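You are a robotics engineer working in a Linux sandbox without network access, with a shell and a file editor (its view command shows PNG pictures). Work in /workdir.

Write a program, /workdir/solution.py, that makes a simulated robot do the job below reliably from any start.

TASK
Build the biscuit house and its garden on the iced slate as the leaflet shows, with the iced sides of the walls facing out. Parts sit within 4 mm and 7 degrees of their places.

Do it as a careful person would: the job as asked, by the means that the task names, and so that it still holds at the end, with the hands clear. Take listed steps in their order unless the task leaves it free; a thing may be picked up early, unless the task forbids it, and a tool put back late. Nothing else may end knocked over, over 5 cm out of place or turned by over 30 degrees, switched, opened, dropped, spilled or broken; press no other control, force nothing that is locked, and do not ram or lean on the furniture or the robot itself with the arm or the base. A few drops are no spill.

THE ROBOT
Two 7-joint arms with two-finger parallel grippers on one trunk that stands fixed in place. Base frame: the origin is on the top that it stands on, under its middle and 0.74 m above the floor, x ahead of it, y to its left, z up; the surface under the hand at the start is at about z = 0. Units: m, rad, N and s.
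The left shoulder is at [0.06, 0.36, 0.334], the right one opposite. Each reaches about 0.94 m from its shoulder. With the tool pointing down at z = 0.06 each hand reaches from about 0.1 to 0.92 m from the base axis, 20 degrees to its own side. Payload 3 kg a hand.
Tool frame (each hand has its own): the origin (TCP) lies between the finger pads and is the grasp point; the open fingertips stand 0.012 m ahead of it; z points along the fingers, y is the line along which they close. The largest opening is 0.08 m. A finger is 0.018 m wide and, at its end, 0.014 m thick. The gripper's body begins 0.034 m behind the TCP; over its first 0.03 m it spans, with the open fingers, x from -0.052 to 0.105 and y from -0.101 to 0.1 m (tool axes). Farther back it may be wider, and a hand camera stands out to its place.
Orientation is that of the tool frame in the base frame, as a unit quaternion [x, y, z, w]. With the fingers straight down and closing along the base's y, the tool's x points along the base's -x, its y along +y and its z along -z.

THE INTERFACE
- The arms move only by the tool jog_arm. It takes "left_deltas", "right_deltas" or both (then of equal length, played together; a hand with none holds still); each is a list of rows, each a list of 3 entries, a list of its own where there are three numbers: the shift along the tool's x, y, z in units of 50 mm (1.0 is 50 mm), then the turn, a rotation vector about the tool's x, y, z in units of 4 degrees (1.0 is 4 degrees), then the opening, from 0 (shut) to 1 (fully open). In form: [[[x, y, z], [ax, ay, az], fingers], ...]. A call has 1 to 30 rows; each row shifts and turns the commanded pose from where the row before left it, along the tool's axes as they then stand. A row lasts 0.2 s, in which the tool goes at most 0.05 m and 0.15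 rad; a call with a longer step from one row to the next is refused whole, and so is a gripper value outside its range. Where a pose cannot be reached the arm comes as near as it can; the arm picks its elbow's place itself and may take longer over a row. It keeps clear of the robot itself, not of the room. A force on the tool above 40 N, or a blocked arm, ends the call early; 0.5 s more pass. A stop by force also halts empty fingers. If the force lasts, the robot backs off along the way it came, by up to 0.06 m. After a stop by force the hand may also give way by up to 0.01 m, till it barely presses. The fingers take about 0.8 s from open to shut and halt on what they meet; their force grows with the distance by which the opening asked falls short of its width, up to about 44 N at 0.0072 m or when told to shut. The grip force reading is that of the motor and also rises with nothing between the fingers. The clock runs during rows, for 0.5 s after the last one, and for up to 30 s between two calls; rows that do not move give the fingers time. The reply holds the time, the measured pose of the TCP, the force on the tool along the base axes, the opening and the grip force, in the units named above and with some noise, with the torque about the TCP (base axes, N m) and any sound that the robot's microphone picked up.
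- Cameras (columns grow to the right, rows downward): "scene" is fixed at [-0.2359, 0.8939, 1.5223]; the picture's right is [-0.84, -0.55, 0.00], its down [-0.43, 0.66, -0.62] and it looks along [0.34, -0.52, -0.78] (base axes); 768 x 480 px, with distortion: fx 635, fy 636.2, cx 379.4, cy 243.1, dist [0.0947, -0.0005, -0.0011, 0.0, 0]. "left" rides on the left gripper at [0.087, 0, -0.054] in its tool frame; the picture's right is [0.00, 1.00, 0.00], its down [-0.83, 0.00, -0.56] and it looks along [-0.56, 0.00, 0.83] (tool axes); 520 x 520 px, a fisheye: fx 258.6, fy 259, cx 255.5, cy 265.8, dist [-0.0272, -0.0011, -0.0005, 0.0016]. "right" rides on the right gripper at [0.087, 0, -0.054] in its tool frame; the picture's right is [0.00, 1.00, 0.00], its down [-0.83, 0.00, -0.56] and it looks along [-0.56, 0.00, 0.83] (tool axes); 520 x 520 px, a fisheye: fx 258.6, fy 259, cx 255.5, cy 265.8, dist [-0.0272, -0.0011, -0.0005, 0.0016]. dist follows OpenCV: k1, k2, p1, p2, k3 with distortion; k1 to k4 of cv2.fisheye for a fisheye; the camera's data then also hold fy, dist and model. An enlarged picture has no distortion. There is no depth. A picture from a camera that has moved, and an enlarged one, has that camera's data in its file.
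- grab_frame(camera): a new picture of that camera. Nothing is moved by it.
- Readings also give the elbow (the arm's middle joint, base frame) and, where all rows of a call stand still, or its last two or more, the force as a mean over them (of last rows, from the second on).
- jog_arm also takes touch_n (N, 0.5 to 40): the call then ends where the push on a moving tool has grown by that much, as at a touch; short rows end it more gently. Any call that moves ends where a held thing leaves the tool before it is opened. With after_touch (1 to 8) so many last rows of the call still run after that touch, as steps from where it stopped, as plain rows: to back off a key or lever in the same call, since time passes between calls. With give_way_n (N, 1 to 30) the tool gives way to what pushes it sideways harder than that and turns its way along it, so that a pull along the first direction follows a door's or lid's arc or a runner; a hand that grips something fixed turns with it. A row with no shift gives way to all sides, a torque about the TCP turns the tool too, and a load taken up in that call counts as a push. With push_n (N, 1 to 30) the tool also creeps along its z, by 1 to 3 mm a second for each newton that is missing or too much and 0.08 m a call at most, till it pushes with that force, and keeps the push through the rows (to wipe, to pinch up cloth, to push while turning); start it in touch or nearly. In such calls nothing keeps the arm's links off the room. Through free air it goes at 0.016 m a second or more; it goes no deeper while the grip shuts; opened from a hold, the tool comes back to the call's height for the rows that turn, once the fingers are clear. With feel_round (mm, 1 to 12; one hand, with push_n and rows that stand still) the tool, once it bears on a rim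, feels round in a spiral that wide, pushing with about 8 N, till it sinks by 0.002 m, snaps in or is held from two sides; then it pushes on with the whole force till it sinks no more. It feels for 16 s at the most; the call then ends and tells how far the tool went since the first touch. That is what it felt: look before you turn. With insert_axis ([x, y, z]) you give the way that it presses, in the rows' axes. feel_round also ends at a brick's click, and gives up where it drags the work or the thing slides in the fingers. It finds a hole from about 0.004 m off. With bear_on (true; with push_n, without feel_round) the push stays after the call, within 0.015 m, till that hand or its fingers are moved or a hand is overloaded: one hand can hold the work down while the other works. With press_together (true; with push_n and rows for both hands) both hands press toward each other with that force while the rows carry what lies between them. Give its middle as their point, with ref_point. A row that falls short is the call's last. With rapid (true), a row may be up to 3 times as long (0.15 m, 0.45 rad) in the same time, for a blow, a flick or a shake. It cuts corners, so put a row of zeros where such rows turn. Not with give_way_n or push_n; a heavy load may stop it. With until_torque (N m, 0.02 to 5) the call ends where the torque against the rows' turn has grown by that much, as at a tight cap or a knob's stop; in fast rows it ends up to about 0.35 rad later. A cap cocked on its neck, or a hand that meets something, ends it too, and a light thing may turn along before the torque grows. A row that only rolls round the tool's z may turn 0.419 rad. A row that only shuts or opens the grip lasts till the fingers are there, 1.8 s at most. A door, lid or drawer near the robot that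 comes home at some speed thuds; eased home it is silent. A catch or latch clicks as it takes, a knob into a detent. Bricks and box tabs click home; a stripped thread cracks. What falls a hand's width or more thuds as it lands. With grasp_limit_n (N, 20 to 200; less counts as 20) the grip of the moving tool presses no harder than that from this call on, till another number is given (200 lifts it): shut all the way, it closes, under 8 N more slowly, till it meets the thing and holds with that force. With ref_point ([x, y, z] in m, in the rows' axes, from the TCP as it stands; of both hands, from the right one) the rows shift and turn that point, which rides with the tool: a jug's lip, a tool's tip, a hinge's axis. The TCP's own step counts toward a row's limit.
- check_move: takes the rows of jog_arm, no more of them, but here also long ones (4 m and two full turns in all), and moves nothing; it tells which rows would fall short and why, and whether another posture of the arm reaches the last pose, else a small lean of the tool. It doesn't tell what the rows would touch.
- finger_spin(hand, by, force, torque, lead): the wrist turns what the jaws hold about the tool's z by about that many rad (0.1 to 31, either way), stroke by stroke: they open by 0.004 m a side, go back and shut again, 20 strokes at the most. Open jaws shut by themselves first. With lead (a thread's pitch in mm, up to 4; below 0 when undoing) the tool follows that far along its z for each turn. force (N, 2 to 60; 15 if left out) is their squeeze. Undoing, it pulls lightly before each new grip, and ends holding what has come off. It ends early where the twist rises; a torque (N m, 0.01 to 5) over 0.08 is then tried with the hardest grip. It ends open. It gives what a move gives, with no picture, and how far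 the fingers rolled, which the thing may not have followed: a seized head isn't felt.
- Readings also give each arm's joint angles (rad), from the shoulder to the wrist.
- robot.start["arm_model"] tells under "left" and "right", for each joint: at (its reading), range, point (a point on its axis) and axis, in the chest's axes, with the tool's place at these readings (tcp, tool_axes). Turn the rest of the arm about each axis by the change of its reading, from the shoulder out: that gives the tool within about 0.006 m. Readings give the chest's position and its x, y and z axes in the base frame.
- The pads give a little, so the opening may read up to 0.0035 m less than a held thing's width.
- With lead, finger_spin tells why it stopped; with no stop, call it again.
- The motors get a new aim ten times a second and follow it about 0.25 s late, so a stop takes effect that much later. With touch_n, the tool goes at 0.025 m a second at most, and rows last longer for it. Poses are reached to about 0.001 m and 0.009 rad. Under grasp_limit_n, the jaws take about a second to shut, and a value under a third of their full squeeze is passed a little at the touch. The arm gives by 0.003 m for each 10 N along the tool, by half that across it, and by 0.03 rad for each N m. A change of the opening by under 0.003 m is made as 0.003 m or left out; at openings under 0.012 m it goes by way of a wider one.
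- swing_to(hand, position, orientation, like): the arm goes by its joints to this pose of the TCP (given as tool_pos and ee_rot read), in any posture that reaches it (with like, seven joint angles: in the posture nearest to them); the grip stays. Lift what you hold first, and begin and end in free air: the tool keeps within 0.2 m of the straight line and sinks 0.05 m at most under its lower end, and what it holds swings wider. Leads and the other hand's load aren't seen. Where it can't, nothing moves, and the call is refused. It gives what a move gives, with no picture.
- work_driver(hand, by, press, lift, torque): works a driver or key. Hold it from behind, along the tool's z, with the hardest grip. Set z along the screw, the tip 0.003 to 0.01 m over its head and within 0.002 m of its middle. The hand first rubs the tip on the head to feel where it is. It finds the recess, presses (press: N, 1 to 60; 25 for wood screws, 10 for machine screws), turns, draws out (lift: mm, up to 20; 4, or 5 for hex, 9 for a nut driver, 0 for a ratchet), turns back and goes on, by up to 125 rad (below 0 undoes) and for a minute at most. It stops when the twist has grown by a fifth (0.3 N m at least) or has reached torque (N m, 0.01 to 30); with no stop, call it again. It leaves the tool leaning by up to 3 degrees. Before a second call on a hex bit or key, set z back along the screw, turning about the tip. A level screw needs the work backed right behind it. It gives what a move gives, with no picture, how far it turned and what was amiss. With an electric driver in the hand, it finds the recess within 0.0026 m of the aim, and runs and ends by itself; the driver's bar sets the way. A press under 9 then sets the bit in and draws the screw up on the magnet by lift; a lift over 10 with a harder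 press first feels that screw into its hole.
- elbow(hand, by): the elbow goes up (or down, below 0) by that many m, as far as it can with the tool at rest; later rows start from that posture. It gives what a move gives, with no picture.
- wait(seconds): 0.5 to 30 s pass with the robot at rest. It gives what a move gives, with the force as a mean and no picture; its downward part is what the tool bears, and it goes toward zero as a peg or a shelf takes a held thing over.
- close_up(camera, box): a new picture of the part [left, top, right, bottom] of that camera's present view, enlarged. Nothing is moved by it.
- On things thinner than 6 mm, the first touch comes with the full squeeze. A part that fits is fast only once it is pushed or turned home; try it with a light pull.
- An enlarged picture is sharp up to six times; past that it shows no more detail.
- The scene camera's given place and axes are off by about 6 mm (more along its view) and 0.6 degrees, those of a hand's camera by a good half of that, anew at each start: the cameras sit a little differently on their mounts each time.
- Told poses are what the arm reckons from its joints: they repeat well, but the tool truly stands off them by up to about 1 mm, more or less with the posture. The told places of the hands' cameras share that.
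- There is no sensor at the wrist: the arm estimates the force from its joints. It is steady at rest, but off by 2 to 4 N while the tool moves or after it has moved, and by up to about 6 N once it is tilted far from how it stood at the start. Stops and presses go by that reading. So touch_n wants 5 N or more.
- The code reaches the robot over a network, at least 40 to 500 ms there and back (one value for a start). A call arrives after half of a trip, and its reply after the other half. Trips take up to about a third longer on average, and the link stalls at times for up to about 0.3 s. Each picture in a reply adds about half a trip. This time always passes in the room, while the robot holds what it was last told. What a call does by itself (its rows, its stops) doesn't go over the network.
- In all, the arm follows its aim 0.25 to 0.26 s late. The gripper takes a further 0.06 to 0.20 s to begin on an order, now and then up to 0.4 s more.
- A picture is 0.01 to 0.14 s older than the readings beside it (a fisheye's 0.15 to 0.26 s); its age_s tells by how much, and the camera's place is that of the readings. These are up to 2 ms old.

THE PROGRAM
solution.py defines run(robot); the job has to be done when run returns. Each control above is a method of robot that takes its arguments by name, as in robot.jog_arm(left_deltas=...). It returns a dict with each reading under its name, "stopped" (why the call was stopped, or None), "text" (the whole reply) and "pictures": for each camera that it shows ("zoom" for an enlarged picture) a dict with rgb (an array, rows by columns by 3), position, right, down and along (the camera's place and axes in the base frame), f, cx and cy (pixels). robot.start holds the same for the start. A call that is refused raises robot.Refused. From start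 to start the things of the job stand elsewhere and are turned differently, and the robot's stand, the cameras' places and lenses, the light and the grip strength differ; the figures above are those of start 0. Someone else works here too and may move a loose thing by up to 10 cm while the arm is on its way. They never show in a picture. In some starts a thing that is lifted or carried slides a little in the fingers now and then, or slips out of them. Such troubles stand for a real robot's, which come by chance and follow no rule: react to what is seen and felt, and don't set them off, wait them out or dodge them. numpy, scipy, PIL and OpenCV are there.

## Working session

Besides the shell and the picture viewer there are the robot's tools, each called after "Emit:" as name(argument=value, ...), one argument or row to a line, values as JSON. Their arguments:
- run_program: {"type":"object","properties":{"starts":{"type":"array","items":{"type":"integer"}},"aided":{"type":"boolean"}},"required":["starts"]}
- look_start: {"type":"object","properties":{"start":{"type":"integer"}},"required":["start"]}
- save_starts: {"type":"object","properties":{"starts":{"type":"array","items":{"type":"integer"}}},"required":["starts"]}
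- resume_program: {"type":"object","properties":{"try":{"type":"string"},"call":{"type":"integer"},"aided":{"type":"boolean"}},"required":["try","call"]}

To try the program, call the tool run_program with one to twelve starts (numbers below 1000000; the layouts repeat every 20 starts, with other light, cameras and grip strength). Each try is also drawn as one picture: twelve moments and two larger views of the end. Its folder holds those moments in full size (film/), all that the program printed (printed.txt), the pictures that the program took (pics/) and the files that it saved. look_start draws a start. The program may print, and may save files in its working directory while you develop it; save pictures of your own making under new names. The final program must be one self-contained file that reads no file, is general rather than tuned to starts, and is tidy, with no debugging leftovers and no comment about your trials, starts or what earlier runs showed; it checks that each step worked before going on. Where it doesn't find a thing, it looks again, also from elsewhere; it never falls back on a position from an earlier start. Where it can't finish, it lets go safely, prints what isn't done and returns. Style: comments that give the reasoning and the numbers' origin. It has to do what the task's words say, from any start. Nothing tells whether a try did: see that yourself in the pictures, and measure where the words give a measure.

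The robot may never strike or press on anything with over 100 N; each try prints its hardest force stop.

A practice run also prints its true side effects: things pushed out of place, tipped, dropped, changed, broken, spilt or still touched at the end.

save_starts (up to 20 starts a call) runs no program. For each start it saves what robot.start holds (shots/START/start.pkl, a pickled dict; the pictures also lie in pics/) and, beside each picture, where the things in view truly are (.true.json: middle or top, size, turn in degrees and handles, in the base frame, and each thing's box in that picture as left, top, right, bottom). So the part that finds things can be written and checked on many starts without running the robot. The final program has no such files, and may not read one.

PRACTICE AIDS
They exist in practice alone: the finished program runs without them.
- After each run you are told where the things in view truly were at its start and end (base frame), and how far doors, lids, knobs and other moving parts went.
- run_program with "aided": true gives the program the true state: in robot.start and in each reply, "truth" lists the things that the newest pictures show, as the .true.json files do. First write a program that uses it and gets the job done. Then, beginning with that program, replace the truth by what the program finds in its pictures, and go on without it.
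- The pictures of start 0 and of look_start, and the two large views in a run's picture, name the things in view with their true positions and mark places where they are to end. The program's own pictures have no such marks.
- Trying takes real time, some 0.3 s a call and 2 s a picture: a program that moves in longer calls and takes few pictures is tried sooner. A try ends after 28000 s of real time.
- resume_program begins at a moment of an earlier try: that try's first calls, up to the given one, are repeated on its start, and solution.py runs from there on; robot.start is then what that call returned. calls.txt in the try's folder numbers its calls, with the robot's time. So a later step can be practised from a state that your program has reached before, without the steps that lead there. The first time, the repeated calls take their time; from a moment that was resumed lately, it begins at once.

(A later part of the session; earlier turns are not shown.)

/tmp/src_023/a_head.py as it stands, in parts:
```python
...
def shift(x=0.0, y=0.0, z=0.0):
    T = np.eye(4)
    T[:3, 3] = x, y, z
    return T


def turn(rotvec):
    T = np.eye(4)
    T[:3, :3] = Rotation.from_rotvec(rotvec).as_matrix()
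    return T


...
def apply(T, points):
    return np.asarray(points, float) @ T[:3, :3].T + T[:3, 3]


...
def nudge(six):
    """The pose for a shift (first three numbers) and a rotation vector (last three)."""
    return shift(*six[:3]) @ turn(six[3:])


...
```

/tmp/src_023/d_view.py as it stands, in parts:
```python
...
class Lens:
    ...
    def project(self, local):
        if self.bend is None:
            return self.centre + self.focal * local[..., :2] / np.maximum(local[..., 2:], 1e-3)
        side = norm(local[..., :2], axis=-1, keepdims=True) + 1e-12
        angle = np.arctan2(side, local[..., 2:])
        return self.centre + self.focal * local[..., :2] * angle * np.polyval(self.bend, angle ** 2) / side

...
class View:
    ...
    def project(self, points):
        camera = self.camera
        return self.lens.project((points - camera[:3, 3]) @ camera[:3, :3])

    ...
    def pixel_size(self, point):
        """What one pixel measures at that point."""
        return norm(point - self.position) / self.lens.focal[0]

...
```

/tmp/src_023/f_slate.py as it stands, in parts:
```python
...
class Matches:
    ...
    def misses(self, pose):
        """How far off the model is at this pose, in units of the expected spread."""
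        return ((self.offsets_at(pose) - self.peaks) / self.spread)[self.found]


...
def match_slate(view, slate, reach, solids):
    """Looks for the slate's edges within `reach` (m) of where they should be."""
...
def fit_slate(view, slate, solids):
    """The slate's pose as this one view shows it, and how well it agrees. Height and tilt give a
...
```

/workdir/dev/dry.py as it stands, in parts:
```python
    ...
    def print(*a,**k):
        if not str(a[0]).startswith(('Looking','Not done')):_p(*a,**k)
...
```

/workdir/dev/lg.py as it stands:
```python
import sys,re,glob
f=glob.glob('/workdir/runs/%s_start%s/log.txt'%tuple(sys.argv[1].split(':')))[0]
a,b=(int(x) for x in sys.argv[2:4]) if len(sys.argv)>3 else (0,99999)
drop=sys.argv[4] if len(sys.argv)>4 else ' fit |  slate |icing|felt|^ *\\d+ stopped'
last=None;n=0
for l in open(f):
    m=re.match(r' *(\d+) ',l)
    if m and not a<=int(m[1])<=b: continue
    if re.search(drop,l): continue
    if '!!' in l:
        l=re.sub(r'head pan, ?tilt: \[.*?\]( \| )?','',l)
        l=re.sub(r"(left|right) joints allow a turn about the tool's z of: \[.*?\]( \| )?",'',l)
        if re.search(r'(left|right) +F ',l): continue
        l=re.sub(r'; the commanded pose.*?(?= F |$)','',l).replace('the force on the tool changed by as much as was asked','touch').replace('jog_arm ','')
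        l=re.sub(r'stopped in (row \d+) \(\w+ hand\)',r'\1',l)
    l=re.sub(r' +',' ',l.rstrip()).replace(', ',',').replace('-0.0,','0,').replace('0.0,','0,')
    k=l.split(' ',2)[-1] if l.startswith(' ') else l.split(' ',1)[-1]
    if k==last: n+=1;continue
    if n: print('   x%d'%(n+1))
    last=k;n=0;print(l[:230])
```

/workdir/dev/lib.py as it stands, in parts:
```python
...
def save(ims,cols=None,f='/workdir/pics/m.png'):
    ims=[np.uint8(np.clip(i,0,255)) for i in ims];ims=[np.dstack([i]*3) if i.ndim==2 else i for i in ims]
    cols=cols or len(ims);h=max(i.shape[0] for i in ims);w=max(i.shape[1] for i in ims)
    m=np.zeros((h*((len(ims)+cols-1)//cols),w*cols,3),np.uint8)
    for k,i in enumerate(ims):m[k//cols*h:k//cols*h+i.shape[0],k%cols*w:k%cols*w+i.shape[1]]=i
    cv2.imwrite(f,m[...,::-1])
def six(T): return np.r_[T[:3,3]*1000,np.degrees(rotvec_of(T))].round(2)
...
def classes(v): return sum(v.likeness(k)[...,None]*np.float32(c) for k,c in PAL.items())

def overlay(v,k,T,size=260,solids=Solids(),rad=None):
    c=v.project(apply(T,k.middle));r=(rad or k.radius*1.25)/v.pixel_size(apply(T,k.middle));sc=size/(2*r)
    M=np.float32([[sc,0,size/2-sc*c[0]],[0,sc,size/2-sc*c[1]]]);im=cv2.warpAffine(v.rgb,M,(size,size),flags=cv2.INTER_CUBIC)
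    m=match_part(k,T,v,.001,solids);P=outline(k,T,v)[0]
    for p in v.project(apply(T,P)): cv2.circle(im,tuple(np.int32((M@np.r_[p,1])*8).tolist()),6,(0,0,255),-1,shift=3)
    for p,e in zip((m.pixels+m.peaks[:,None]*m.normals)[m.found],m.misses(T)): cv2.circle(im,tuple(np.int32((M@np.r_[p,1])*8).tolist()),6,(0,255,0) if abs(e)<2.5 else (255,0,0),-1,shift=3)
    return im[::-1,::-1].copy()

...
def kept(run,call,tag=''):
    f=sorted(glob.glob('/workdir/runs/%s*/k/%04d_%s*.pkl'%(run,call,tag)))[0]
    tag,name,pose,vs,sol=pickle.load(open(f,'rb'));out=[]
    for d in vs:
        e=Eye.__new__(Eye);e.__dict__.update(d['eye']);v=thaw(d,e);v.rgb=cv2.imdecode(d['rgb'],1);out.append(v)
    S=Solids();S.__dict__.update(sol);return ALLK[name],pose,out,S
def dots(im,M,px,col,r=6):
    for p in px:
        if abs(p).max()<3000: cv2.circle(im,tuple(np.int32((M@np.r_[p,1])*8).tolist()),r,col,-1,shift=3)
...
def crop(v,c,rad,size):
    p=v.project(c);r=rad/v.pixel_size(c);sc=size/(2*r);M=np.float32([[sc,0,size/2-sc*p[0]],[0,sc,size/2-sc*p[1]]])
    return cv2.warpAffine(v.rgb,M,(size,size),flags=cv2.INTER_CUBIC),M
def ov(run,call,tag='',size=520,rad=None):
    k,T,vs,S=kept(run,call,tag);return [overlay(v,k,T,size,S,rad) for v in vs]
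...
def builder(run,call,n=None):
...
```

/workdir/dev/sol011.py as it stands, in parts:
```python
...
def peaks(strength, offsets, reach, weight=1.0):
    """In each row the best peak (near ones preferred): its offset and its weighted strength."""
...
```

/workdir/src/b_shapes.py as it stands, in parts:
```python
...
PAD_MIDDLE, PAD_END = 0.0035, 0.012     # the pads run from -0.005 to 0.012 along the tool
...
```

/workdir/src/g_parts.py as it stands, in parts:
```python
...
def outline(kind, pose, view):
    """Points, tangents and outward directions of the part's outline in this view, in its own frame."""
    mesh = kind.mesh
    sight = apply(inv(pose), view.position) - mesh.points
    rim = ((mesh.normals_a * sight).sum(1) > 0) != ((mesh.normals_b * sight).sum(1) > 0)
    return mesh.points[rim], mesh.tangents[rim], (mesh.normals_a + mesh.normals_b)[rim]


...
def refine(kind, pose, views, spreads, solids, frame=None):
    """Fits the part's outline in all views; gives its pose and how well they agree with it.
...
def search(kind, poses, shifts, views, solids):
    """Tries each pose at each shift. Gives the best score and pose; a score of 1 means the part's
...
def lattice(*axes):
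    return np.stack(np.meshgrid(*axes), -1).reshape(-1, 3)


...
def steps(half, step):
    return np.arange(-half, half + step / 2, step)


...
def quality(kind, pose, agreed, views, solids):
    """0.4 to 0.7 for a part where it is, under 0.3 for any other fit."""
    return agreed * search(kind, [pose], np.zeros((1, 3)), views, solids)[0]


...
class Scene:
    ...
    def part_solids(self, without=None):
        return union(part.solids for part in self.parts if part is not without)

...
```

```bash
cd /workdir && python dev/lg.py 030:97 1123 1300 ' fit |  slate |icing|felt|^ *\d+ stopped|remeasure|JUDGE|loose|fallen|watcher|slate views|refused' | cut -c1-130 | head -36; cat > /tmp/c.py <<'E'
import sys;sys.path.insert(0,'/workdir/dev')
from lib import *
ims=[]
for c in (1033,1040): ims+=ov('030_start97',c,'gauge',380,.04)
save(ims,4)
E
python /tmp/c.py
```

```text
1123 == FILL medium star clock 1884.5 real 2391
1123 PLAN medium star right 2.0 [-0.5 0.8 16.3 145.6 -84.0 25.7]
1126 confirm medium star 0.29 0.49 [-0.3 -2.5 -0.3 0.6 -1.5 -0.1]
1132 pinch 0 0.0368 17.9
1132 grip 0.0368 0.0410875 [0.1 -0.3 0.6 0.1 -0.0 -0.1]
1139 held [(252,0.98),(48,0.5),(70,0.76)] [-0.7,0.3,0.3,0.1,0.1,0.1,-2.4,-0.5,1.2,-1.3,-5.9,-0.5]
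1139 held [(252,0.99),(70,0.79),(80,0.14)] [-0.6,0.2,0.1,0.1,0.2,0.1,1.7,0,0.8,-0.2,2.2,0.8]
1143 held [(129,1.0),(49,0.2),(50,0.4)] [-0.4,0.1,0.1,0,0.1,0.1,0.9,-0.1,0.3,0,-0.8,0.7]
1143 held [(130,1.0),(55,0.42),(51,0.8)] [-0.5,0.1,0,0,0.1,0.1,3.4,-0.9,2.4,-1.1,-1.8,8.2]
1143 held [(133,1.0),(53,0.57),(47,0.32)] [-0.5,0.1,0.1,0,0,0.1,-3.8,1.3,1.8,-0.2,8.0,0.6]
1146 held [(132,0.95),(55,0.4),(58,0.74)] [-0.3,0.2,0,0,0,0.1,-0.1,0.1,-0.1,0,-0.7,1.0]
1146 held [(132,0.95),(65,0.66),(60,0.73)] [-0.3,0.2,-0.1,0,0.1,0.1,-1.1,1.0,0.1,-1.2,-1.0,5.4]
1149 held [(133,0.95),(53,0.49),(60,0.67)] [-0.3,0.1,-0.2,0,0,0.1,0,-0.2,-0.1,0.1,0,-1.2]
1149 held [(133,0.95),(53,0.62),(60,0.67)] [-0.3,0.1,-0.2,0,0,0.1,0.2,-0.6,-0.2,0.5,0.1,-2.3]
1149 held [(136,0.95),(68,0.99),(65,0.12)] [-0.3,0.2,-0.2,0,0,0.1,4.0,0.5,-3.7,-0.2,0.1,-4.7]
1149 stick 0.0 [-0. -0. 72.]
1154 !! right row 8: touch F [0.6,2.4,2.2] gap 0.0354
1156 held [(126,0.98),(53,0.43),(61,0.72)] [-0.6,-0.1,-0.3,0,0,0.1,0,-0.1,0,0,0.3,-0.1]
1156 held [(126,0.98),(53,0.43),(61,0.69)] [-0.6,-0.1,-0.3,-0.1,0,0.2,-0.2,-0.1,0,0,0.7,-0.2]
1156 held [(129,0.98),(82,0.15),(68,0.22)] [-0.5,-0.1,-0.2,0,0,0.1,0.5,-0.4,-0.6,0.2,-2.2,-8.1]
1156 seated medium star [0.0 0.5 43.1 0.1 -0.6 0.1]
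1160 held [(131,0.96),(54,0.48),(59,0.73)] [-0.4,0,-0.2,0,0.1,0.1,0.3,-0.1,0.1,0,-0.2,-0.0]
1160 held [(131,0.96),(53,0.53),(59,0.73)] [-0.5,0,-0.2,0,0,0.1,0.3,-0.3,0,-0.3,-0.3,0.6]
1160 held [(131,0.96),(54,0.52),(55,0.38)] [-0.4,0,-0.2,0,0.1,0.1,-5.2,-0.4,1.6,0,2.2,-0.9]
1160 stick 1.0 [ 3.5 -8.8 71. ]
1165 held [(107,0.86),(44,0.41),(39,0.97)] [-0.6,0,-0.3,0,0,0.1,-0.4,0.3,-0.7,0,-1.4,-0.7]
1165 held [(108,0.86),(43,0.7),(39,0.97)] [-0.6,0,-0.3,0,0,0.1,-0.5,1.4,-0.5,0.2,-1.9,-1.6]
1165 seated medium star [-3.0 2.3 0.7 0.9 1.7 1.6]
1169 held [(132,0.94),(52,0.42),(59,0.71)] [-0.5,0.1,-0.1,0,0,0.1,-0.3,-0.1,0,0,0.6,-0.2]
1169 held [(132,0.95),(55,0.56),(61,0.72)] [-0.6,0,-0.2,0,0,0.1,1.0,0.7,1.4,-0.2,1.9,-0.3]
1169 held [(133,0.95),(72,0.21),(67,0.57)] [-0.6,0,-0.3,0,0,0.2,5.0,1.0,-4.7,0.3,-3.5,-0.7]
1172 held [(136,0.97),(62,0.61),(60,0.73)] [-0.4,0.4,-0.3,0,0,0.1,-0.1,0.3,0.4,-0.1,0.3,0.2]
1172 held [(136,0.97),(65,0.63),(60,0.73)] [-0.4,0.4,-0.3,0,0,0.1,-0.1,0.7,0.5,-0.1,0.2,0.4]
1172 stick 1.0 [ 0.9 -4.1 71.7]
1177 !! right row 10: touch F [1.9,2.0,3.3] gap 0.0354
1179 held [(133,1.0),(63,0.59),(63,0.7)] [-0.5,0.2,-0.3,0,0,0.2,0.1,0.1,-0.2,0,0.3,-0.3]
```

View /workdir/pics/m.png

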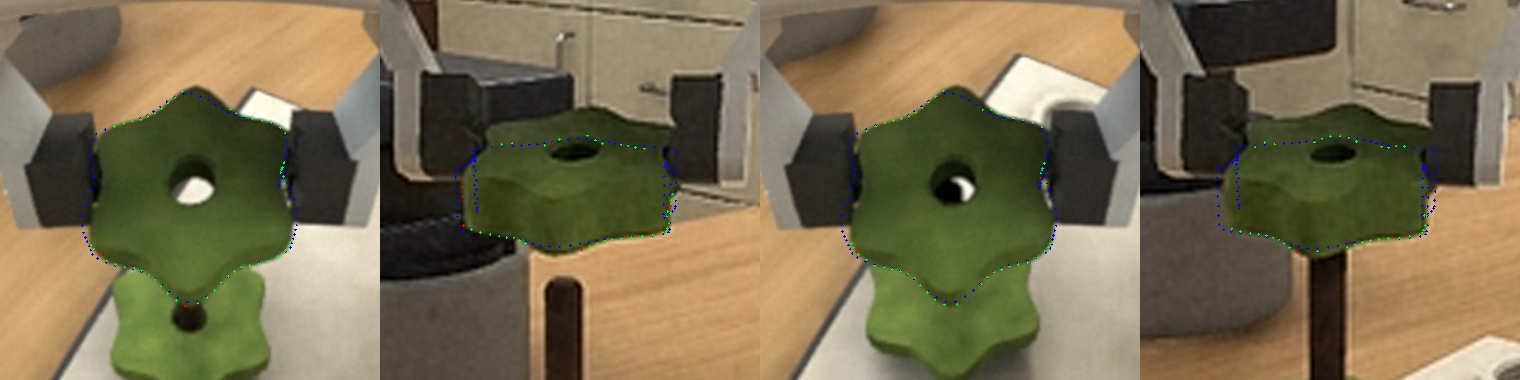

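```bash
cd /workdir && sed -n '/^def profiles/,/^def slate_edges/p' src/*.py | head -90; cat > /tmp/c.py <<'E'
import sys;sys.path.insert(0,'/workdir/dev')
from lib import *
ims=[];rng=np.random.default_rng(0)
for c in (1023,1027,1139,1143):
    k,T,vs,S=kept('030_start97',c,'gauge');pads=vs[0].tool@shift(z=PAD_MIDDLE);R=[]
    for a in range(-45,46,15):
      for b in (-20,0,20):
        G=pads@turn(radians(a)*Y)@inv(pads)@T@turn(radians(b)*Z)
        sh=lattice(steps(0.009, 0.003), [0], np.arange(-0.009, 0.01, 0.003)) @ pads[:3, :3].T
        s0,G=search(k,[G],sh,vs,S)
        P,ag=refine(k,G,vs,[.003,.001,.003,.05,.15,.15],S,frame=pads);R.append((quality(k,P,ag,vs,S),ag,s0,a,b,P))
    R.sort(key=lambda r:-r[0])
    print(c,'used',search(k,[T],np.zeros((1,3)),vs,S)[0].round(2),six(inv(T)@vs[0].tool))
    for r in R[:3]: print('  ',np.round(r[:5],2),six(inv(T)@r[5]))
    ims+=[overlay(v,k,R[0][5],300,S,.04) for v in vs]
save(ims,4)
E
export OMP_NUM_THREADS=1;python /tmp/c.py
```

```text
def profiles(view, image, points, tangents, outward, reach):
    """The image across each edge point, from inside to outside, averaged a little along the edge.
    Gives the points' pixels, their normals, the offsets along those, and the values there."""
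    pixels, normals = edge_normals(view, points, tangents, outward)
    along = normals[:, ::-1] * [1, -1]
    offsets = np.arange(-math.ceil(reach) - 3, math.ceil(reach) + 3.1, 0.5)
    spots = (pixels[:, None, None] + offsets[:, None, None] * normals[:, None, None]
             + np.arange(-2, 3)[:, None] * along[:, None, None])
    return pixels, normals, offsets, sample(image, spots).mean(2)


def slope(values):
    """The rise over 1.5 px along each profile."""
    kernel = np.float32([[-1, -2, -2, 0, 2, 2, 1]]) / 5
    return cv2.filter2D(values, -1, kernel, borderType=cv2.BORDER_REPLICATE)


class Matches:
    """The edge points of a model that one view has in sight, and where it shows them.

    For each point: its place in the model, its pixel and normal at the pose looked at, and the
    strength of the edge at the offsets along that normal, in units of the least that counts.
    The match is the best peak within `reach` pixels, where near ones are preferred.
    """

    def __init__(self, view, pose, points, pixels, normals, offsets, strength, reach):
        self.view, self.points, self.pixels, self.normals = view, points, pixels, normals
        self.offsets, self.strength = offsets, strength
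        middle = strength[:, 1:-1]
        is_peak = (middle >= strength[:, :-2]) & (middle > strength[:, 2:]) & (np.abs(offsets[1:-1]) <= reach)
        rated = is_peak * middle * np.exp(-0.5 * (offsets[1:-1] / reach) ** 2)
        rows, best = np.arange(len(rated)), rated.argmax(1)
        a, b, c = (strength[rows, best + i] for i in range(3))
        self.found = rated[rows, best] > 1
        self.peaks = offsets[best + 1] + 0.25 * np.clip((a - c) / np.minimum(a - 2 * b + c, -1e-9), -1, 1)
        size = norm(apply(pose, points) - view.position, axis=1) / view.lens.focal[0]
        # An edge is good to 0.3 px and the models to 0.25 mm; wide searches are trusted less.
        self.spread = np.sqrt(0.3 ** 2 + (0.00025 / size) ** 2 + (reach / 6) ** 2)

    def offsets_at(self, pose):
        return ((self.view.project(apply(pose, self.points)) - self.pixels) * self.normals).sum(1)

    def misses(self, pose):
        """How far off the model is at this pose, in units of the expected spread."""
        return ((self.offsets_at(pose) - self.peaks) / self.spread)[self.found]


def best_guess(matches, poses, spreads):
    """The numbers for which the models' `poses` lie on the most edges. Random trials that narrow
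    down, unlike a descent, don't get caught on a neighbouring edge."""
    chance, guess = np.random.default_rng(0), np.zeros(len(spreads))
    slopes = [np.array([m.offsets_at(poses(0.1 * step)[i]) - m.offsets_at(poses(0 * step)[i])
                        for step in np.diag(spreads)]) * 10 for i, m in enumerate(matches)]
    for width, blur in ((1.3, 7), (0.7, 5), (0.35, 3), (0.15, 1)):
        trials = np.r_[[guess], guess + width * chance.normal(size=(1500, len(spreads)))]
        scores = -2 * (trials ** 2).sum(1)
        for m, rates in zip(matches, slopes):
            votes = maximum_filter1d(np.maximum(m.strength, 0) / (np.abs(m.strength) + 2), blur)
            columns = np.rint(2 * (trials @ rates - m.offsets[0])).astype(int).clip(0, len(m.offsets) - 1)
            scores += votes[np.arange(len(votes)), columns].sum(1)
        guess = trials[scores.argmax()]
    return guess * spreads


def softened(misses):
    """Residuals whose squares add up to Cauchy's loss, so that wrong matches count little.
    Neighbouring edge points err together: about four of them are worth one measurement."""
    return 0.5 * np.sign(misses) * np.sqrt(np.log1p(misses ** 2))


def solve(residuals, spreads, start):
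    """The numbers that make the residuals least, each held near zero by its expected spread."""
    return spreads * least_squares(lambda u: np.r_[residuals(u * spreads), u], start / spreads,
                                   method="lm", xtol=1e-3, ftol=1e-4, max_nfev=25 * len(spreads)).x


# ---------------------------------------------------------------- the slate and the cameras' calibration

CELL = 0.003
BENCH = np.stack(np.meshgrid(np.arange(0.05, 0.62, CELL), np.arange(-0.64, 0.66, CELL), [0.0],
                             indexing="ij"), -1)[:, :, 0]      # where the hands can work on the table


def from_above(view, image, height):
    """An image of the view laid on the bench at this height, and where that holds."""
    pixels = view.project(BENCH + height * Z)
    return sample(image, pixels), view.is_open(pixels)


def within(x, y, half, grow=0.0, middle=(0, 0)):
1023 used 0.7 [   0.96   -0.14   21.03   77.25 -134.14   19.31]
   [0.69 0.97 0.7  0.   0.  ] [ 0.18  0.08 -0.75 -1.68 -1.87 -0.53]
   [ 0.63  0.87  0.74 15.    0.  ] [-0.04 -0.15 -0.51 -5.25  0.9   0.21]
   [ 0.57  0.8   0.61 30.    0.  ] [ -0.77  -1.34   2.06 -10.65   4.33   0.43]
1027 used 0.46 [   0.18   -1.33   20.16   80.32 -138.97   14.71]
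   [ 0.34  0.67  0.56 15.    0.  ] [ -0.27   0.17   1.78 -15.18   7.52   2.68]
   [0.34 0.68 0.51 0.   0.  ] [-0.65  0.11  1.5   3.79 -2.92  0.06]
   [  0.31   0.72   0.44 -15.     0.  ] [-0.98  0.03  2.63  7.16 -4.02  0.34]
1139 used 0.47 [  0.2   -0.69  17.64 142.77 -82.55  33.6 ]
   [0.32 0.68 0.47 0.   0.  ] [-0.04  0.01 -0.   -0.06  0.63 -0.22]
   [  0.3    0.43   0.42 -45.     0.  ] [-2.52  4.6  -5.14 32.63 19.87 -1.47]
   [  0.27   0.44   0.46 -15.     0.  ] [-0.11 -0.18  3.54 12.26  5.99  0.44]
1143 used 0.26 [ -2.99   1.82  18.37 146.63 -71.17  35.14]
   [  0.28   0.56   0.31 -30.     0.  ] [-4.96  3.89 -4.72 25.48 22.22 -2.88]
   [  0.18   0.46   0.36 -45.     0.  ] [-5.42  4.52 -4.61 38.01 33.19 -3.07]
   [  0.15   0.38   0.36  30.   -20.  ] [  2.09  -3.2    9.53 -19.12 -24.31 -22.25]
```

View /workdir/pics/m.png

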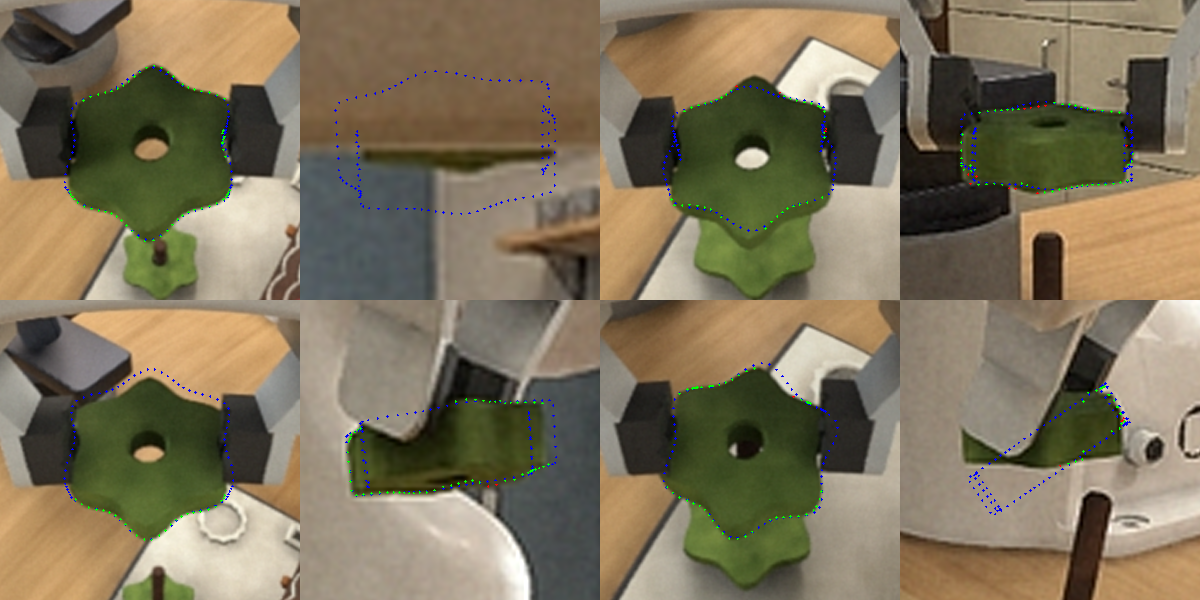

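```bash
cd /workdir && grep -n -B1 -A22 "^COLOURS" src/d_view.py; sed -n '/def likeness/,/^def /p' src/d_view.py | head -30; grep -A6 "^def agreement" src/*.py | cut -d- -f2-; cat > /tmp/c.py <<'E'
import sys;sys.path.insert(0,'/workdir/dev')
from lib import *
ims=[]
for c in (1027,1143):
    k,T,vs,S=kept('030_start97',c,'gauge')
    for v in vs:
        im,M=crop(v,apply(T,k.middle),.04,300);ims+=[im[::-1,::-1],cv2.warpAffine(classes(v),M,(300,300))[::-1,::-1]]
        print(v.eye.white,v.pixel_size(T[:3,3]),v.project(apply(T,k.middle)),v.rgb.shape)
save(ims,4)
E
export OMP_NUM_THREADS=1;python /tmp/c.py
```

```text
8-# They were measured on the parts and the bench under several lights, and hardly differ between those.
9:COLOURS = {"biscuit": ((0.44, 0.49, -0.8), (0.06, 0.08, 0.5)),
10-           "wafer": ((0.22, 0.47, -0.4), (0.05, 0.05, 0.4)),
11-           "chocolate": ((0.28, 0.14, -1.4), (0.085, 0.095, 0.35)),
12-           "green": ((-0.22, 0.67, -0.7), (0.08, 0.16, 0.6)),
13-           "meringue": ((0.08, 0.53, -0.4), (0.04, 0.09, 0.5)),
14-           "sugar": ((0.02, 0.04, -0.3), (0.07, 0.06, 0.45)),
15-           "red": ((1.0, -0.02, -1.2), (0.3, 0.12, 0.6)),
16-           "board": ((0.155, 0.28, -0.5), (0.035, 0.04, 0.5)),
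17-           "table": ((0.24, 0.33, -0.6), (0.035, 0.045, 0.5))}
18-
19-
20-class Lens:
21-    """A hand camera's projection: the fisheye, or the plain pinhole of an enlarged picture."""
22-
23-    def __init__(self, picture):
24-        self.focal = np.array([picture["f"], picture.get("fy", picture["f"])])
25-        self.centre = np.array([picture["cx"], picture["cy"]])
26-        self.size = np.array(picture["rgb"].shape[1::-1])
27-        self.bend = None
28-        if picture.get("model") == "fisheye":
29-            self.bend = np.r_[picture["dist"][::-1], 1]
30-            self.centre += FISHEYE_OFFSET
31-
    def likeness(self, colours):
        return sum(np.float32(self.colour_odds[name]) for name in colours.split()) / 255

    def project(self, points):
        camera = self.camera
        return self.lens.project((points - camera[:3, 3]) @ camera[:3, :3])

    def is_open(self, pixels):
        return self.lens.covers(pixels) & (sample(self.open_pixels, pixels) > 0.5)

    def pixel_size(self, point):
        """What one pixel measures at that point."""
        return norm(point - self.position) / self.lens.focal[0]

    def sees(self, points, solids=Solids()):
        return self.lens.covers(self.project(points)) & ~(self.robot_bodies + solids).hide(self.position, points)


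class Eye:
    """A hand camera: where it is said to sit on the tool, and what calibration adds to that."""

    def __init__(self, picture, tool):
        self.lens, self.mount = Lens(picture), inv(tool) @ camera_pose(picture)
        self.correction = np.eye(4)
        self.white = np.ones(3, np.float32)

    def box_round(self, points, tool):
        """The square of the fisheye's picture that holds these points; 90 px is the sharpest."""
        pixels = self.lens.project(apply(inv(tool @ self.mount @ self.correction), points))
        low, high = pixels.min(0), pixels.max(0)
src/f_slate.py:def agreement(matches, pose):
    """The share of the edge points in sight that the pictures show where this pose puts them."""
    hits = sum((np.abs(m.misses(pose)) < 2).sum() for m in matches)
    return hits / max(sum(len(m.points) for m in matches), 12)


def fit_slate(view, slate, solids):
[189.0054 181.1943 163.0532] 0.0004617748886604809 [266.1345 352.5239] (520, 520, 3)
[201.6144 188.5    166.1456] 0.0007758207750821255 [398.4408 411.5968] (520, 520, 3)
[189.0054 181.1943 163.0532] 0.00045172735534104697 [261.0267 348.6733] (520, 520, 3)
[201.6144 188.5    166.1456] 0.0008463127507309146 [185.222  440.2675] (520, 520, 3)
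```

View /workdir/pics/m.png

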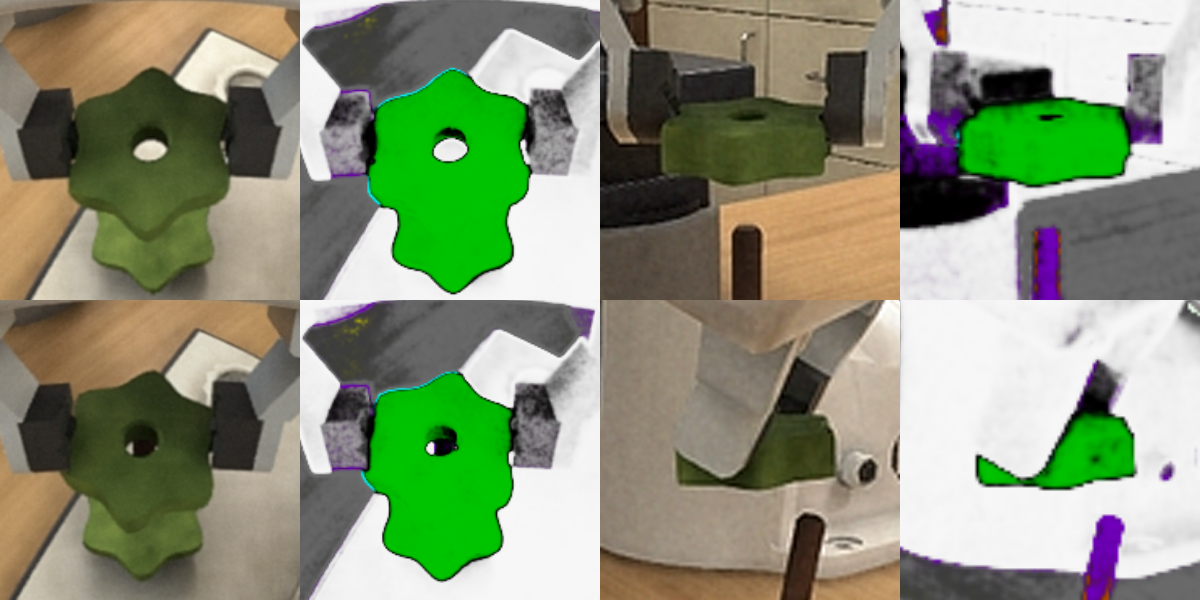

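```bash
cd /workdir && cat > /tmp/c.py <<'E'
import sys;sys.path.insert(0,'/workdir/dev')
from lib import *
ims=[]
k,T0,v0,S=kept('030_start97',1023,'gauge');g=inv(T0)@v0[0].tool
for c in (1027,1033):
    k,T,vs,S=kept('030_start97',c,'gauge');P=vs[0].tool@inv(g);print(six(P))
    ims+=[overlay(v,k,P,300,S,.04) for v in vs]
    R=[]
    rng=np.random.default_rng(0)
    for i in range(25):
        G=P@nudge(rng.normal(size=6)*[.002,.002,.002,.15,.15,.05])
        Q,ag=refine(k,G,vs,[.005,.005,.005,.2,.2,.2],S);R.append((ag,Q))
    ag,Q=max(R,key=lambda r:r[0]);print(ag,six(inv(P)@Q),six(inv(vs[0].tool)@shift(*apply(Q,k.middle)))[:3])
    ims+=[overlay(v,k,Q,300,S,.04) for v in vs]
save(ims,4)
E
export OMP_NUM_THREADS=1;python /tmp/c.py; grep -h -A14 "PLAN medium star" runs/02[13]*/log.txt runs/030_start87/log.txt | grep -E "PLAN medium| grip .* 0.041|held" | sed 's/\] \[.*//' | cut -c6-75 | head -36
```

```text
[199.65 -89.95 101.09   0.69   0.11  71.85]
0.811965811965812 [-0.06 -1.12  1.52 -4.91 -0.28 -1.19] [-5.7   0.68 12.85]
[198.98 -86.94 100.1   11.01   0.76  70.13]
0.7226890756302521 [ 0.1  -1.23  1.76 -5.83 -4.08 -2.28] [-5.5   0.84 12.71]
PLAN medium star right 3.91 [0.9 1.5 16.9 76.4 -132.3 20.5]
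  held [(203, 0.97), (58, 1.0), (67, 1.0)
  held [(132, 0.99), (58, 1.0), (34, 0.94)
  held [(134, 0.97), (56, 0.98), (36, 0.97)
PLAN medium star left 2.96 [0.6 1.0 16.4 145.6 84.0 -25.7]
  held [(292, 0.77), (71, 0.99), (42, 0.88)
  held [(269, 0.75), (68, 1.0), (54, 1.0)
  held [(197, 0.68), (60, 1.0), (48, 1.0)
PLAN medium star right 2.23 [0.9 1.5 16.9 76.4 -132.3 20.5]
  held [(274, 0.91), (53, 0.96), (41, 0.73)
  held [(173, 0.98), (52, 0.92), (55, 0.87)
  held [(132, 0.99), (43, 0.95), (45, 0.96)
  held [(175, 0.98), (52, 0.92), (57, 0.86)
PLAN medium star right 2.09 [1.1 -1.9 17.0 -71.6 -124.0 -26.1]
  held [(236, 0.89), (70, 0.96), (0, 0.0)
  held [(238, 0.89), (61, 0.34), (0, 0.0)
  held [(243, 0.91), (70, 0.87), (62, 0.6)
  held [(244, 0.9), (66, 0.98), (58, 0.91)
  held [(239, 0.92), (65, 0.8), (61, 0.98)
  held [(215, 0.99), (67, 0.97), (53, 0.89)
PLAN medium star right 1.79 [1.1 -1.9 17.0 -71.6 -124.0 -26.1]
  held [(230, 0.96), (61, 0.98), (69, 0.93)
  held [(174, 0.87), (61, 0.72), (43, 1.0)
  held [(173, 0.95), (58, 0.17), (27, 0.15)
  held [(173, 0.95), (53, 0.43), (31, 0.68)
  held [(173, 0.95), (54, 0.44), (31, 0.68)
PLAN medium star right 0.6 [-0.1 1.4 17.1 -72.8 -142.5 -9.7]
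  held [(258, 0.93), (52, 0.94), (71, 0.96)
  held [(131, 0.93), (54, 0.85), (53, 0.96)
  held [(92, 0.91), (39, 1.0), (43, 0.95)
PLAN medium star right 3.41 [0.0 -0.0 14.0 155.9 90.0 -0.0]
 grip 0.0385 0.0410875 [-0.3 0.3 -0.1 0.3 -0.0 -0.3]
  held [(326, 0.95), (62, 1.0), (49, 0.67)
  held [(250, 0.9), (61, 0.98), (33, 1.0)
  held [(211, 0.71), (52, 0.98), (35, 0.91)
PLAN medium star right 1.82 [1.7 0.0 16.9 0.0 -150.0 0.0]
```

View /workdir/pics/m.png

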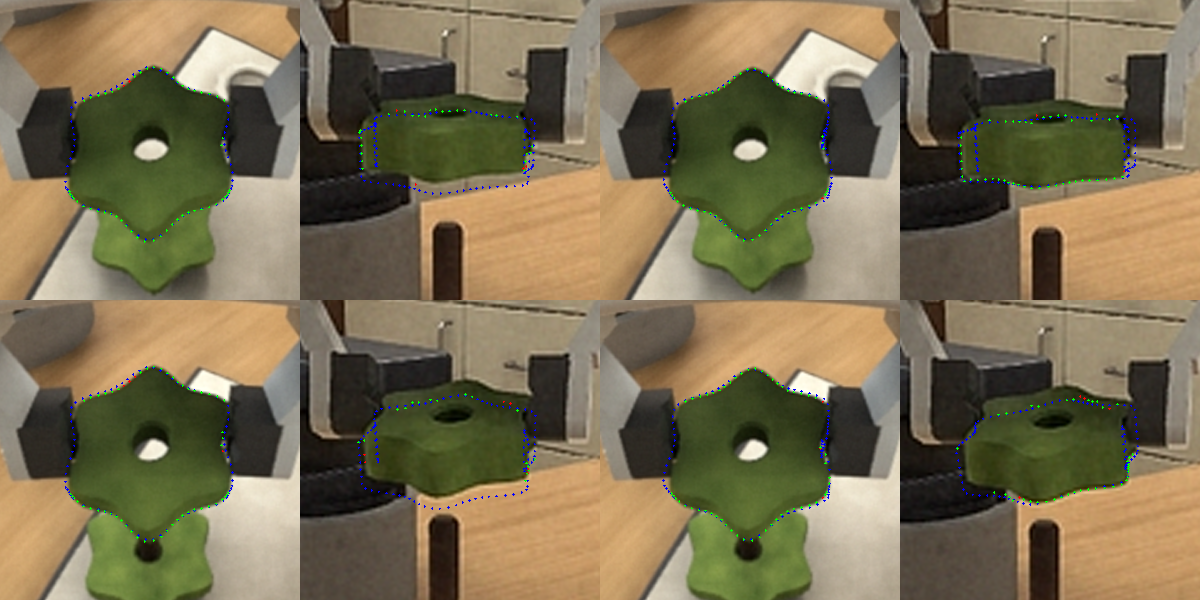

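```bash
cd /workdir && sed -n '/^def fit_slate/,/^def white_of/p' src/f_slate.py; grep -E "calibrated" runs/030_start97/log.txt; awk '$1>=860 && $1<=1045' runs/030_start97/log.txt | grep -E "  slate|watcher| stick |FILL|held" | cut -c1-130 | head -30
```

```text
def fit_slate(view, slate, solids):
    """The slate's pose as this one view shows it, and how well it agrees. Height and tilt give a
    little, since each posture of the arm has its own error of up to 1 mm."""
    spreads = np.array([0.004, 0.004, 0.001, radians(0.15), radians(0.15), radians(1)])
    six = best_guess([match_slate(view, slate, 0.01, solids)], lambda six: [slate @ nudge(six)], spreads)
    for reach in (0.0015, 0.001, 0.0008):
        matches = match_slate(view, slate @ nudge(six), reach, solids)
        six = solve(lambda six: softened(matches.misses(slate @ nudge(six))), spreads, six)
    return slate @ nudge(six), agreement([matches], slate @ nudge(six))


def calibrate(eye, views, slate):
    """Finds the camera's true place on the hand, at which all views agree on the slate's pose;
    gives that pose. The robot's data allow for about 3.5 mm and 0.35 degrees."""
    spreads = np.array([0.003] * 3 + [radians(0.4)] * 3 + [0.02, 0.02, 0.0003, 1e-6, 1e-6, radians(5)])

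    def residuals(numbers):
        eye.correction = nudge(numbers[:6])
        return np.concatenate([softened(m.misses(slate @ nudge(numbers[6:])) / 2) for m in matches])

    pose, numbers = slate, 0 * spreads
    for reach in (0.012, 0.007, 0.004, 0.002, 0.0015):
        matches = [match_slate(view, pose, reach, Solids()) for view in views]
        numbers = solve(residuals, spreads, numbers)
        eye.correction, pose = nudge(numbers[:6]), slate @ nudge(numbers[6:])
    return pose


def white_of(views, slate):
  28 calibrated left [0.93 0.97 1.  ] [ 0.2816 -0.0418 -0.    ] -168.14
  56 calibrated right [0.92 1.   0.97] [ 0.281  -0.0417 -0.    ] -168.12
 866 == FILL medium star clock 1451.7 real 1808
 909 == FILL medium star clock 1530.4 real 1910
 936  slate views [np.float64(0.87), np.float64(0.93), np.float64(0.87), np.float64(0.98)]
 968 == FILL medium star clock 1619.5 real 2017
1008 == FILL medium star clock 1691.2 real 2100
1020  watcher True [150.9 -126.0 109.0 0.0 0.0 0.0]
1022   slate 0.83 [-1.0 -1.0 0.2 -0.0 -0.0 -0.0]
1023   held [(195, 0.97), (59, 0.88), (0, 0.0)] [0.5, 1.4, 0.7, 0.0, 0.0, 0.0, -3.3, 1.1, 2.8, 0.1, 2.4, -0.0]
1023   held [(194, 0.97), (57, 0.61), (0, 0.0)] [0.6, 1.4, 0.7, 0.0, 0.0, 0.0, -1.5, 0.5, 1.4, 0.4, -0.3, 0.2]
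1026   slate 0.7 [-0.3 -1.1 -0.2 -0.0 -0.0 0.0]
1027   held [(126, 0.98), (59, 0.93), (63, 0.25)] [0.3, 0.8, 0.0, 0.0, 0.0, 0.0, -0.5, -0.0, 0.2, 0.0, 1.0, -0.2]
1027   held [(126, 0.98), (55, 0.87), (58, 0.67)] [0.5, 0.9, -0.2, -0.1, 0.1, 0.0, -0.5, -0.2, -1.5, 0.5, 6.2, 0.3]
1029   slate 0.65 [-0.5 -1.0 0.1 0.0 -0.1 -0.0]
1030   held [(123, 0.98), (54, 0.81), (65, 0.46)] [0.3, -0.7, 0.7, -0.1, 0.0, 0.5, -0.4, -0.0, -0.2, 0.1, 1.0, -1.3]
1030   held [(123, 0.98), (59, 0.81), (62, 0.71)] [0.1, -0.7, 0.8, -0.1, -0.0, 0.5, -0.2, 0.4, -1.1, 0.5, 3.8, -2.4]
1032   slate 0.64 [-0.2 0.6 -0.8 0.0 -0.0 -0.4]
1033   held [(154, 0.81), (59, 0.81), (64, 0.61)] [0.1, 1.0, 0.6, 0.1, -0.1, -0.1, -0.5, 0.1, 0.4, -0.1, -0.8, 0.5]
1033   held [(151, 0.81), (59, 0.83), (61, 0.51)] [0.3, 1.0, 0.3, -0.0, 0.0, -0.1, -0.8, 0.1, 0.9, -0.0, -2.0, 1.3]
1033  stick 0.88 [-1.1  1.8 71.7]
1039   slate 0.74 [-0.1 -0.9 -0.8 -0.0 -0.1 0.0]
1040   held [(153, 0.86), (59, 0.73), (62, 0.58)] [-0.1, 1.2, 0.6, 0.0, -0.0, -0.1, 0.3, -0.0, 0.3, 0.0, 0.0, 0.9]
1040   held [(152, 0.87), (59, 0.75), (61, 0.59)] [0.2, 1.2, 0.2, -0.1, 0.0, -0.1, 1.5, 0.1, 0.4, -0.1, -4.7, 2.9]
1043   slate 0.74 [0.1 -1.4 -0.6 0.0 -0.0 0.1]
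1044   held [(137, 0.91), (59, 0.88), (61, 0.7)] [0.1, 1.6, 0.3, -0.0, 0.0, -0.1, 0.1, 0.0, 0.1, -0.0, -1.3, -0.3]
1044   held [(137, 0.91), (59, 0.88), (63, 0.65)] [0.2, 1.6, 0.2, -0.1, 0.1, -0.1, 0.2, 0.0, 0.3, -0.0, -2.1, -0.2]
1044  stick 0.88 [-0.7  2.2 71.7]
```

```bash
cd /workdir && cat > /tmp/c.py <<'E'
import sys;sys.path.insert(0,'/workdir/dev')
from lib import *
ims=[]
b,P=builder('030_start97',1008);sc=b.scene
for c in (1027,1143):
    k,T,vs,S=kept('030_start97',c,'gauge');v=vs[1];sl,ag=fit_slate(v,sc.slate,sc.part_solids());print(ag,six(inv(sc.slate)@sl),v.lens.focal,v.lens.centre,v.position,six(v.eye.correction))
    im=cv2.resize(v.rgb,None,fx=1.5,fy=1.5,interpolation=cv2.INTER_CUBIC);M=np.array([[1.5,0,.25],[0,1.5,.25]])
    m=match_slate(v,sl,.0008,sc.part_solids());dots(im,M,v.project(apply(sl,m.points)),(255,0,255));e=np.abs(m.misses(sl))<2;mp=(m.pixels+m.peaks[:,None]*m.normals)[m.found];dots(im,M,mp[e],(0,255,255))
    for p in P:
        if p.part: Q=sl@p.pose;dots(im,M,v.project(apply(Q,outline(p.kind,Q,v)[0])),(0,0,255),4)
    ims.append(im[::-1,::-1])
save(ims,2)
E
export OMP_NUM_THREADS=1;python /tmp/c.py
```

```text
0.6776859504132231 [-0.28  0.06  0.26 -0.08 -0.08  0.13] [395.4 395.4] [402.3 276.6] [ 0.4281 -0.2866  0.1631] [ 2.87 -2.81 -3.59 -0.34 -0.27  0.37]
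0.7819314641744548 [-0.33  0.04  0.62  0.05 -0.1   0.11] [456. 456.] [181.4 307.3] [0.3896 0.2343 0.1938] [ 2.87 -2.81 -3.59 -0.34 -0.27  0.37]
```

View /workdir/pics/m.png

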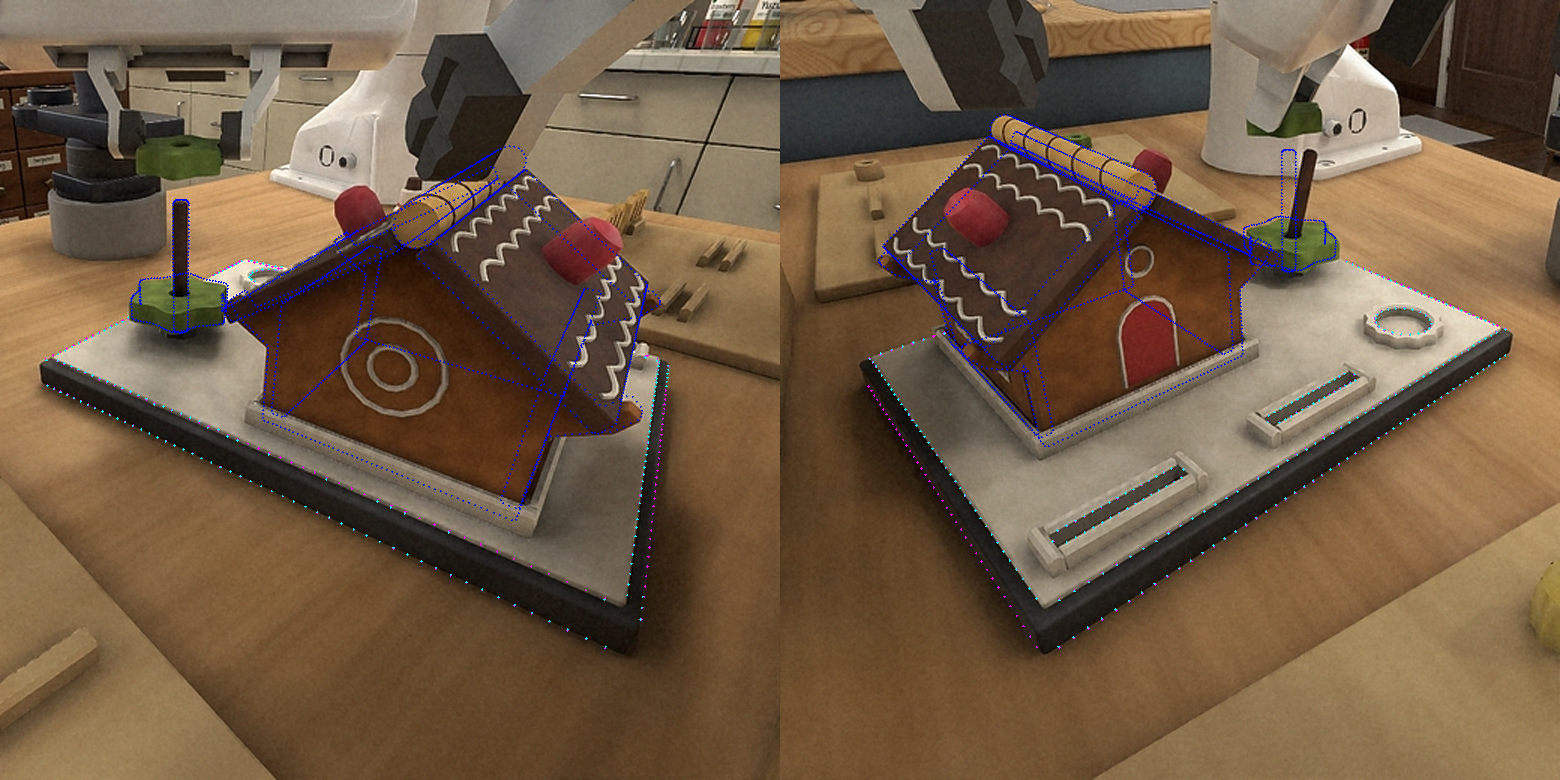

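```bash
cd /workdir && grep -E "fit medium star.*True|confirm medium|confirm large" runs/030_start97/log.txt | tail -12 | cut -c1-100; awk '$1>=800 && $1<=866' runs/030_start97/log.txt | grep -E "held|PLAN" | cut -c1-130 | tail -4;  cat > /tmp/c.py <<'E'
import sys;sys.path.insert(0,'/workdir/dev')
from lib import *
ims=[]
for f in sorted(glob.glob('/workdir/runs/030_start97/k/*confirm_medium*')):
    c=int(f.split('/')[-1][:4]);ims+=ov('030_start97',c,'confirm',310,.035)
save(ims,5)
E
export OMP_NUM_THREADS=1;python /tmp/c.py
```

```text
 338 fit medium star 0.62 [ 0.2296 -0.3931  0.0095] True
 414 fit medium star 0.62 [ 0.2298 -0.3929  0.0095] True
 797  confirm large star 0.83 1.0 [0.4 0.4 0.5 0.4 -0.2 0.1]
 871  confirm medium star 0.83 1.0 [1.4 -0.6 0.1 -0.1 -0.2 0.4]
 909 fit medium star 0.67 [ 0.3592 -0.4685  0.0095] True
 912  confirm medium star 0.83 1.0 [-0.4 0.4 -0.2 0.1 -0.1 0.4]
 968 fit medium star 0.54 [ 0.3475 -0.4302  0.0283] True
 971  confirm medium star 0.76 0.94 [0.1 -0.1 1.1 -0.5 0.1 -0.8]
1008 fit medium star 0.51 [ 0.3433 -0.4362  0.0088] True
1011  confirm medium star 0.58 0.75 [0.9 0.6 -0.3 0.5 0.3 -0.3]
1123 fit medium star 0.5 [ 0.3446 -0.4334  0.0084] True
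1126  confirm medium star 0.29 0.49 [-0.3 -2.5 -0.3 0.6 -1.5 -0.1]
 809   held [(181, 0.95), (99, 0.97), (0, 0.0)] [0.5, 1.7, 0.8, -0.0, 0.0, -0.0, -7.6, 1.3, 5.9, 0.1, 5.2, 0.4]
 813   held [(112, 0.96), (84, 0.92), (82, 0.96)] [0.8, 0.9, -0.5, -0.1, 0.1, 0.1, -0.1, -0.1, -0.4, 0.1, 1.1, 0.6]
 816   held [(113, 0.96), (85, 0.91), (81, 0.98)] [0.4, 0.7, -0.6, -0.1, 0.0, 0.1, 0.2, -0.1, -0.0, 0.0, 0.3, -0.1]
 824   held [(100, 0.91), (79, 0.95), (75, 0.96)] [0.6, 1.2, -0.4, -0.1, 0.1, 0.0, -0.3, -0.1, 0.4, 0.1, 0.1, -0.2]
```

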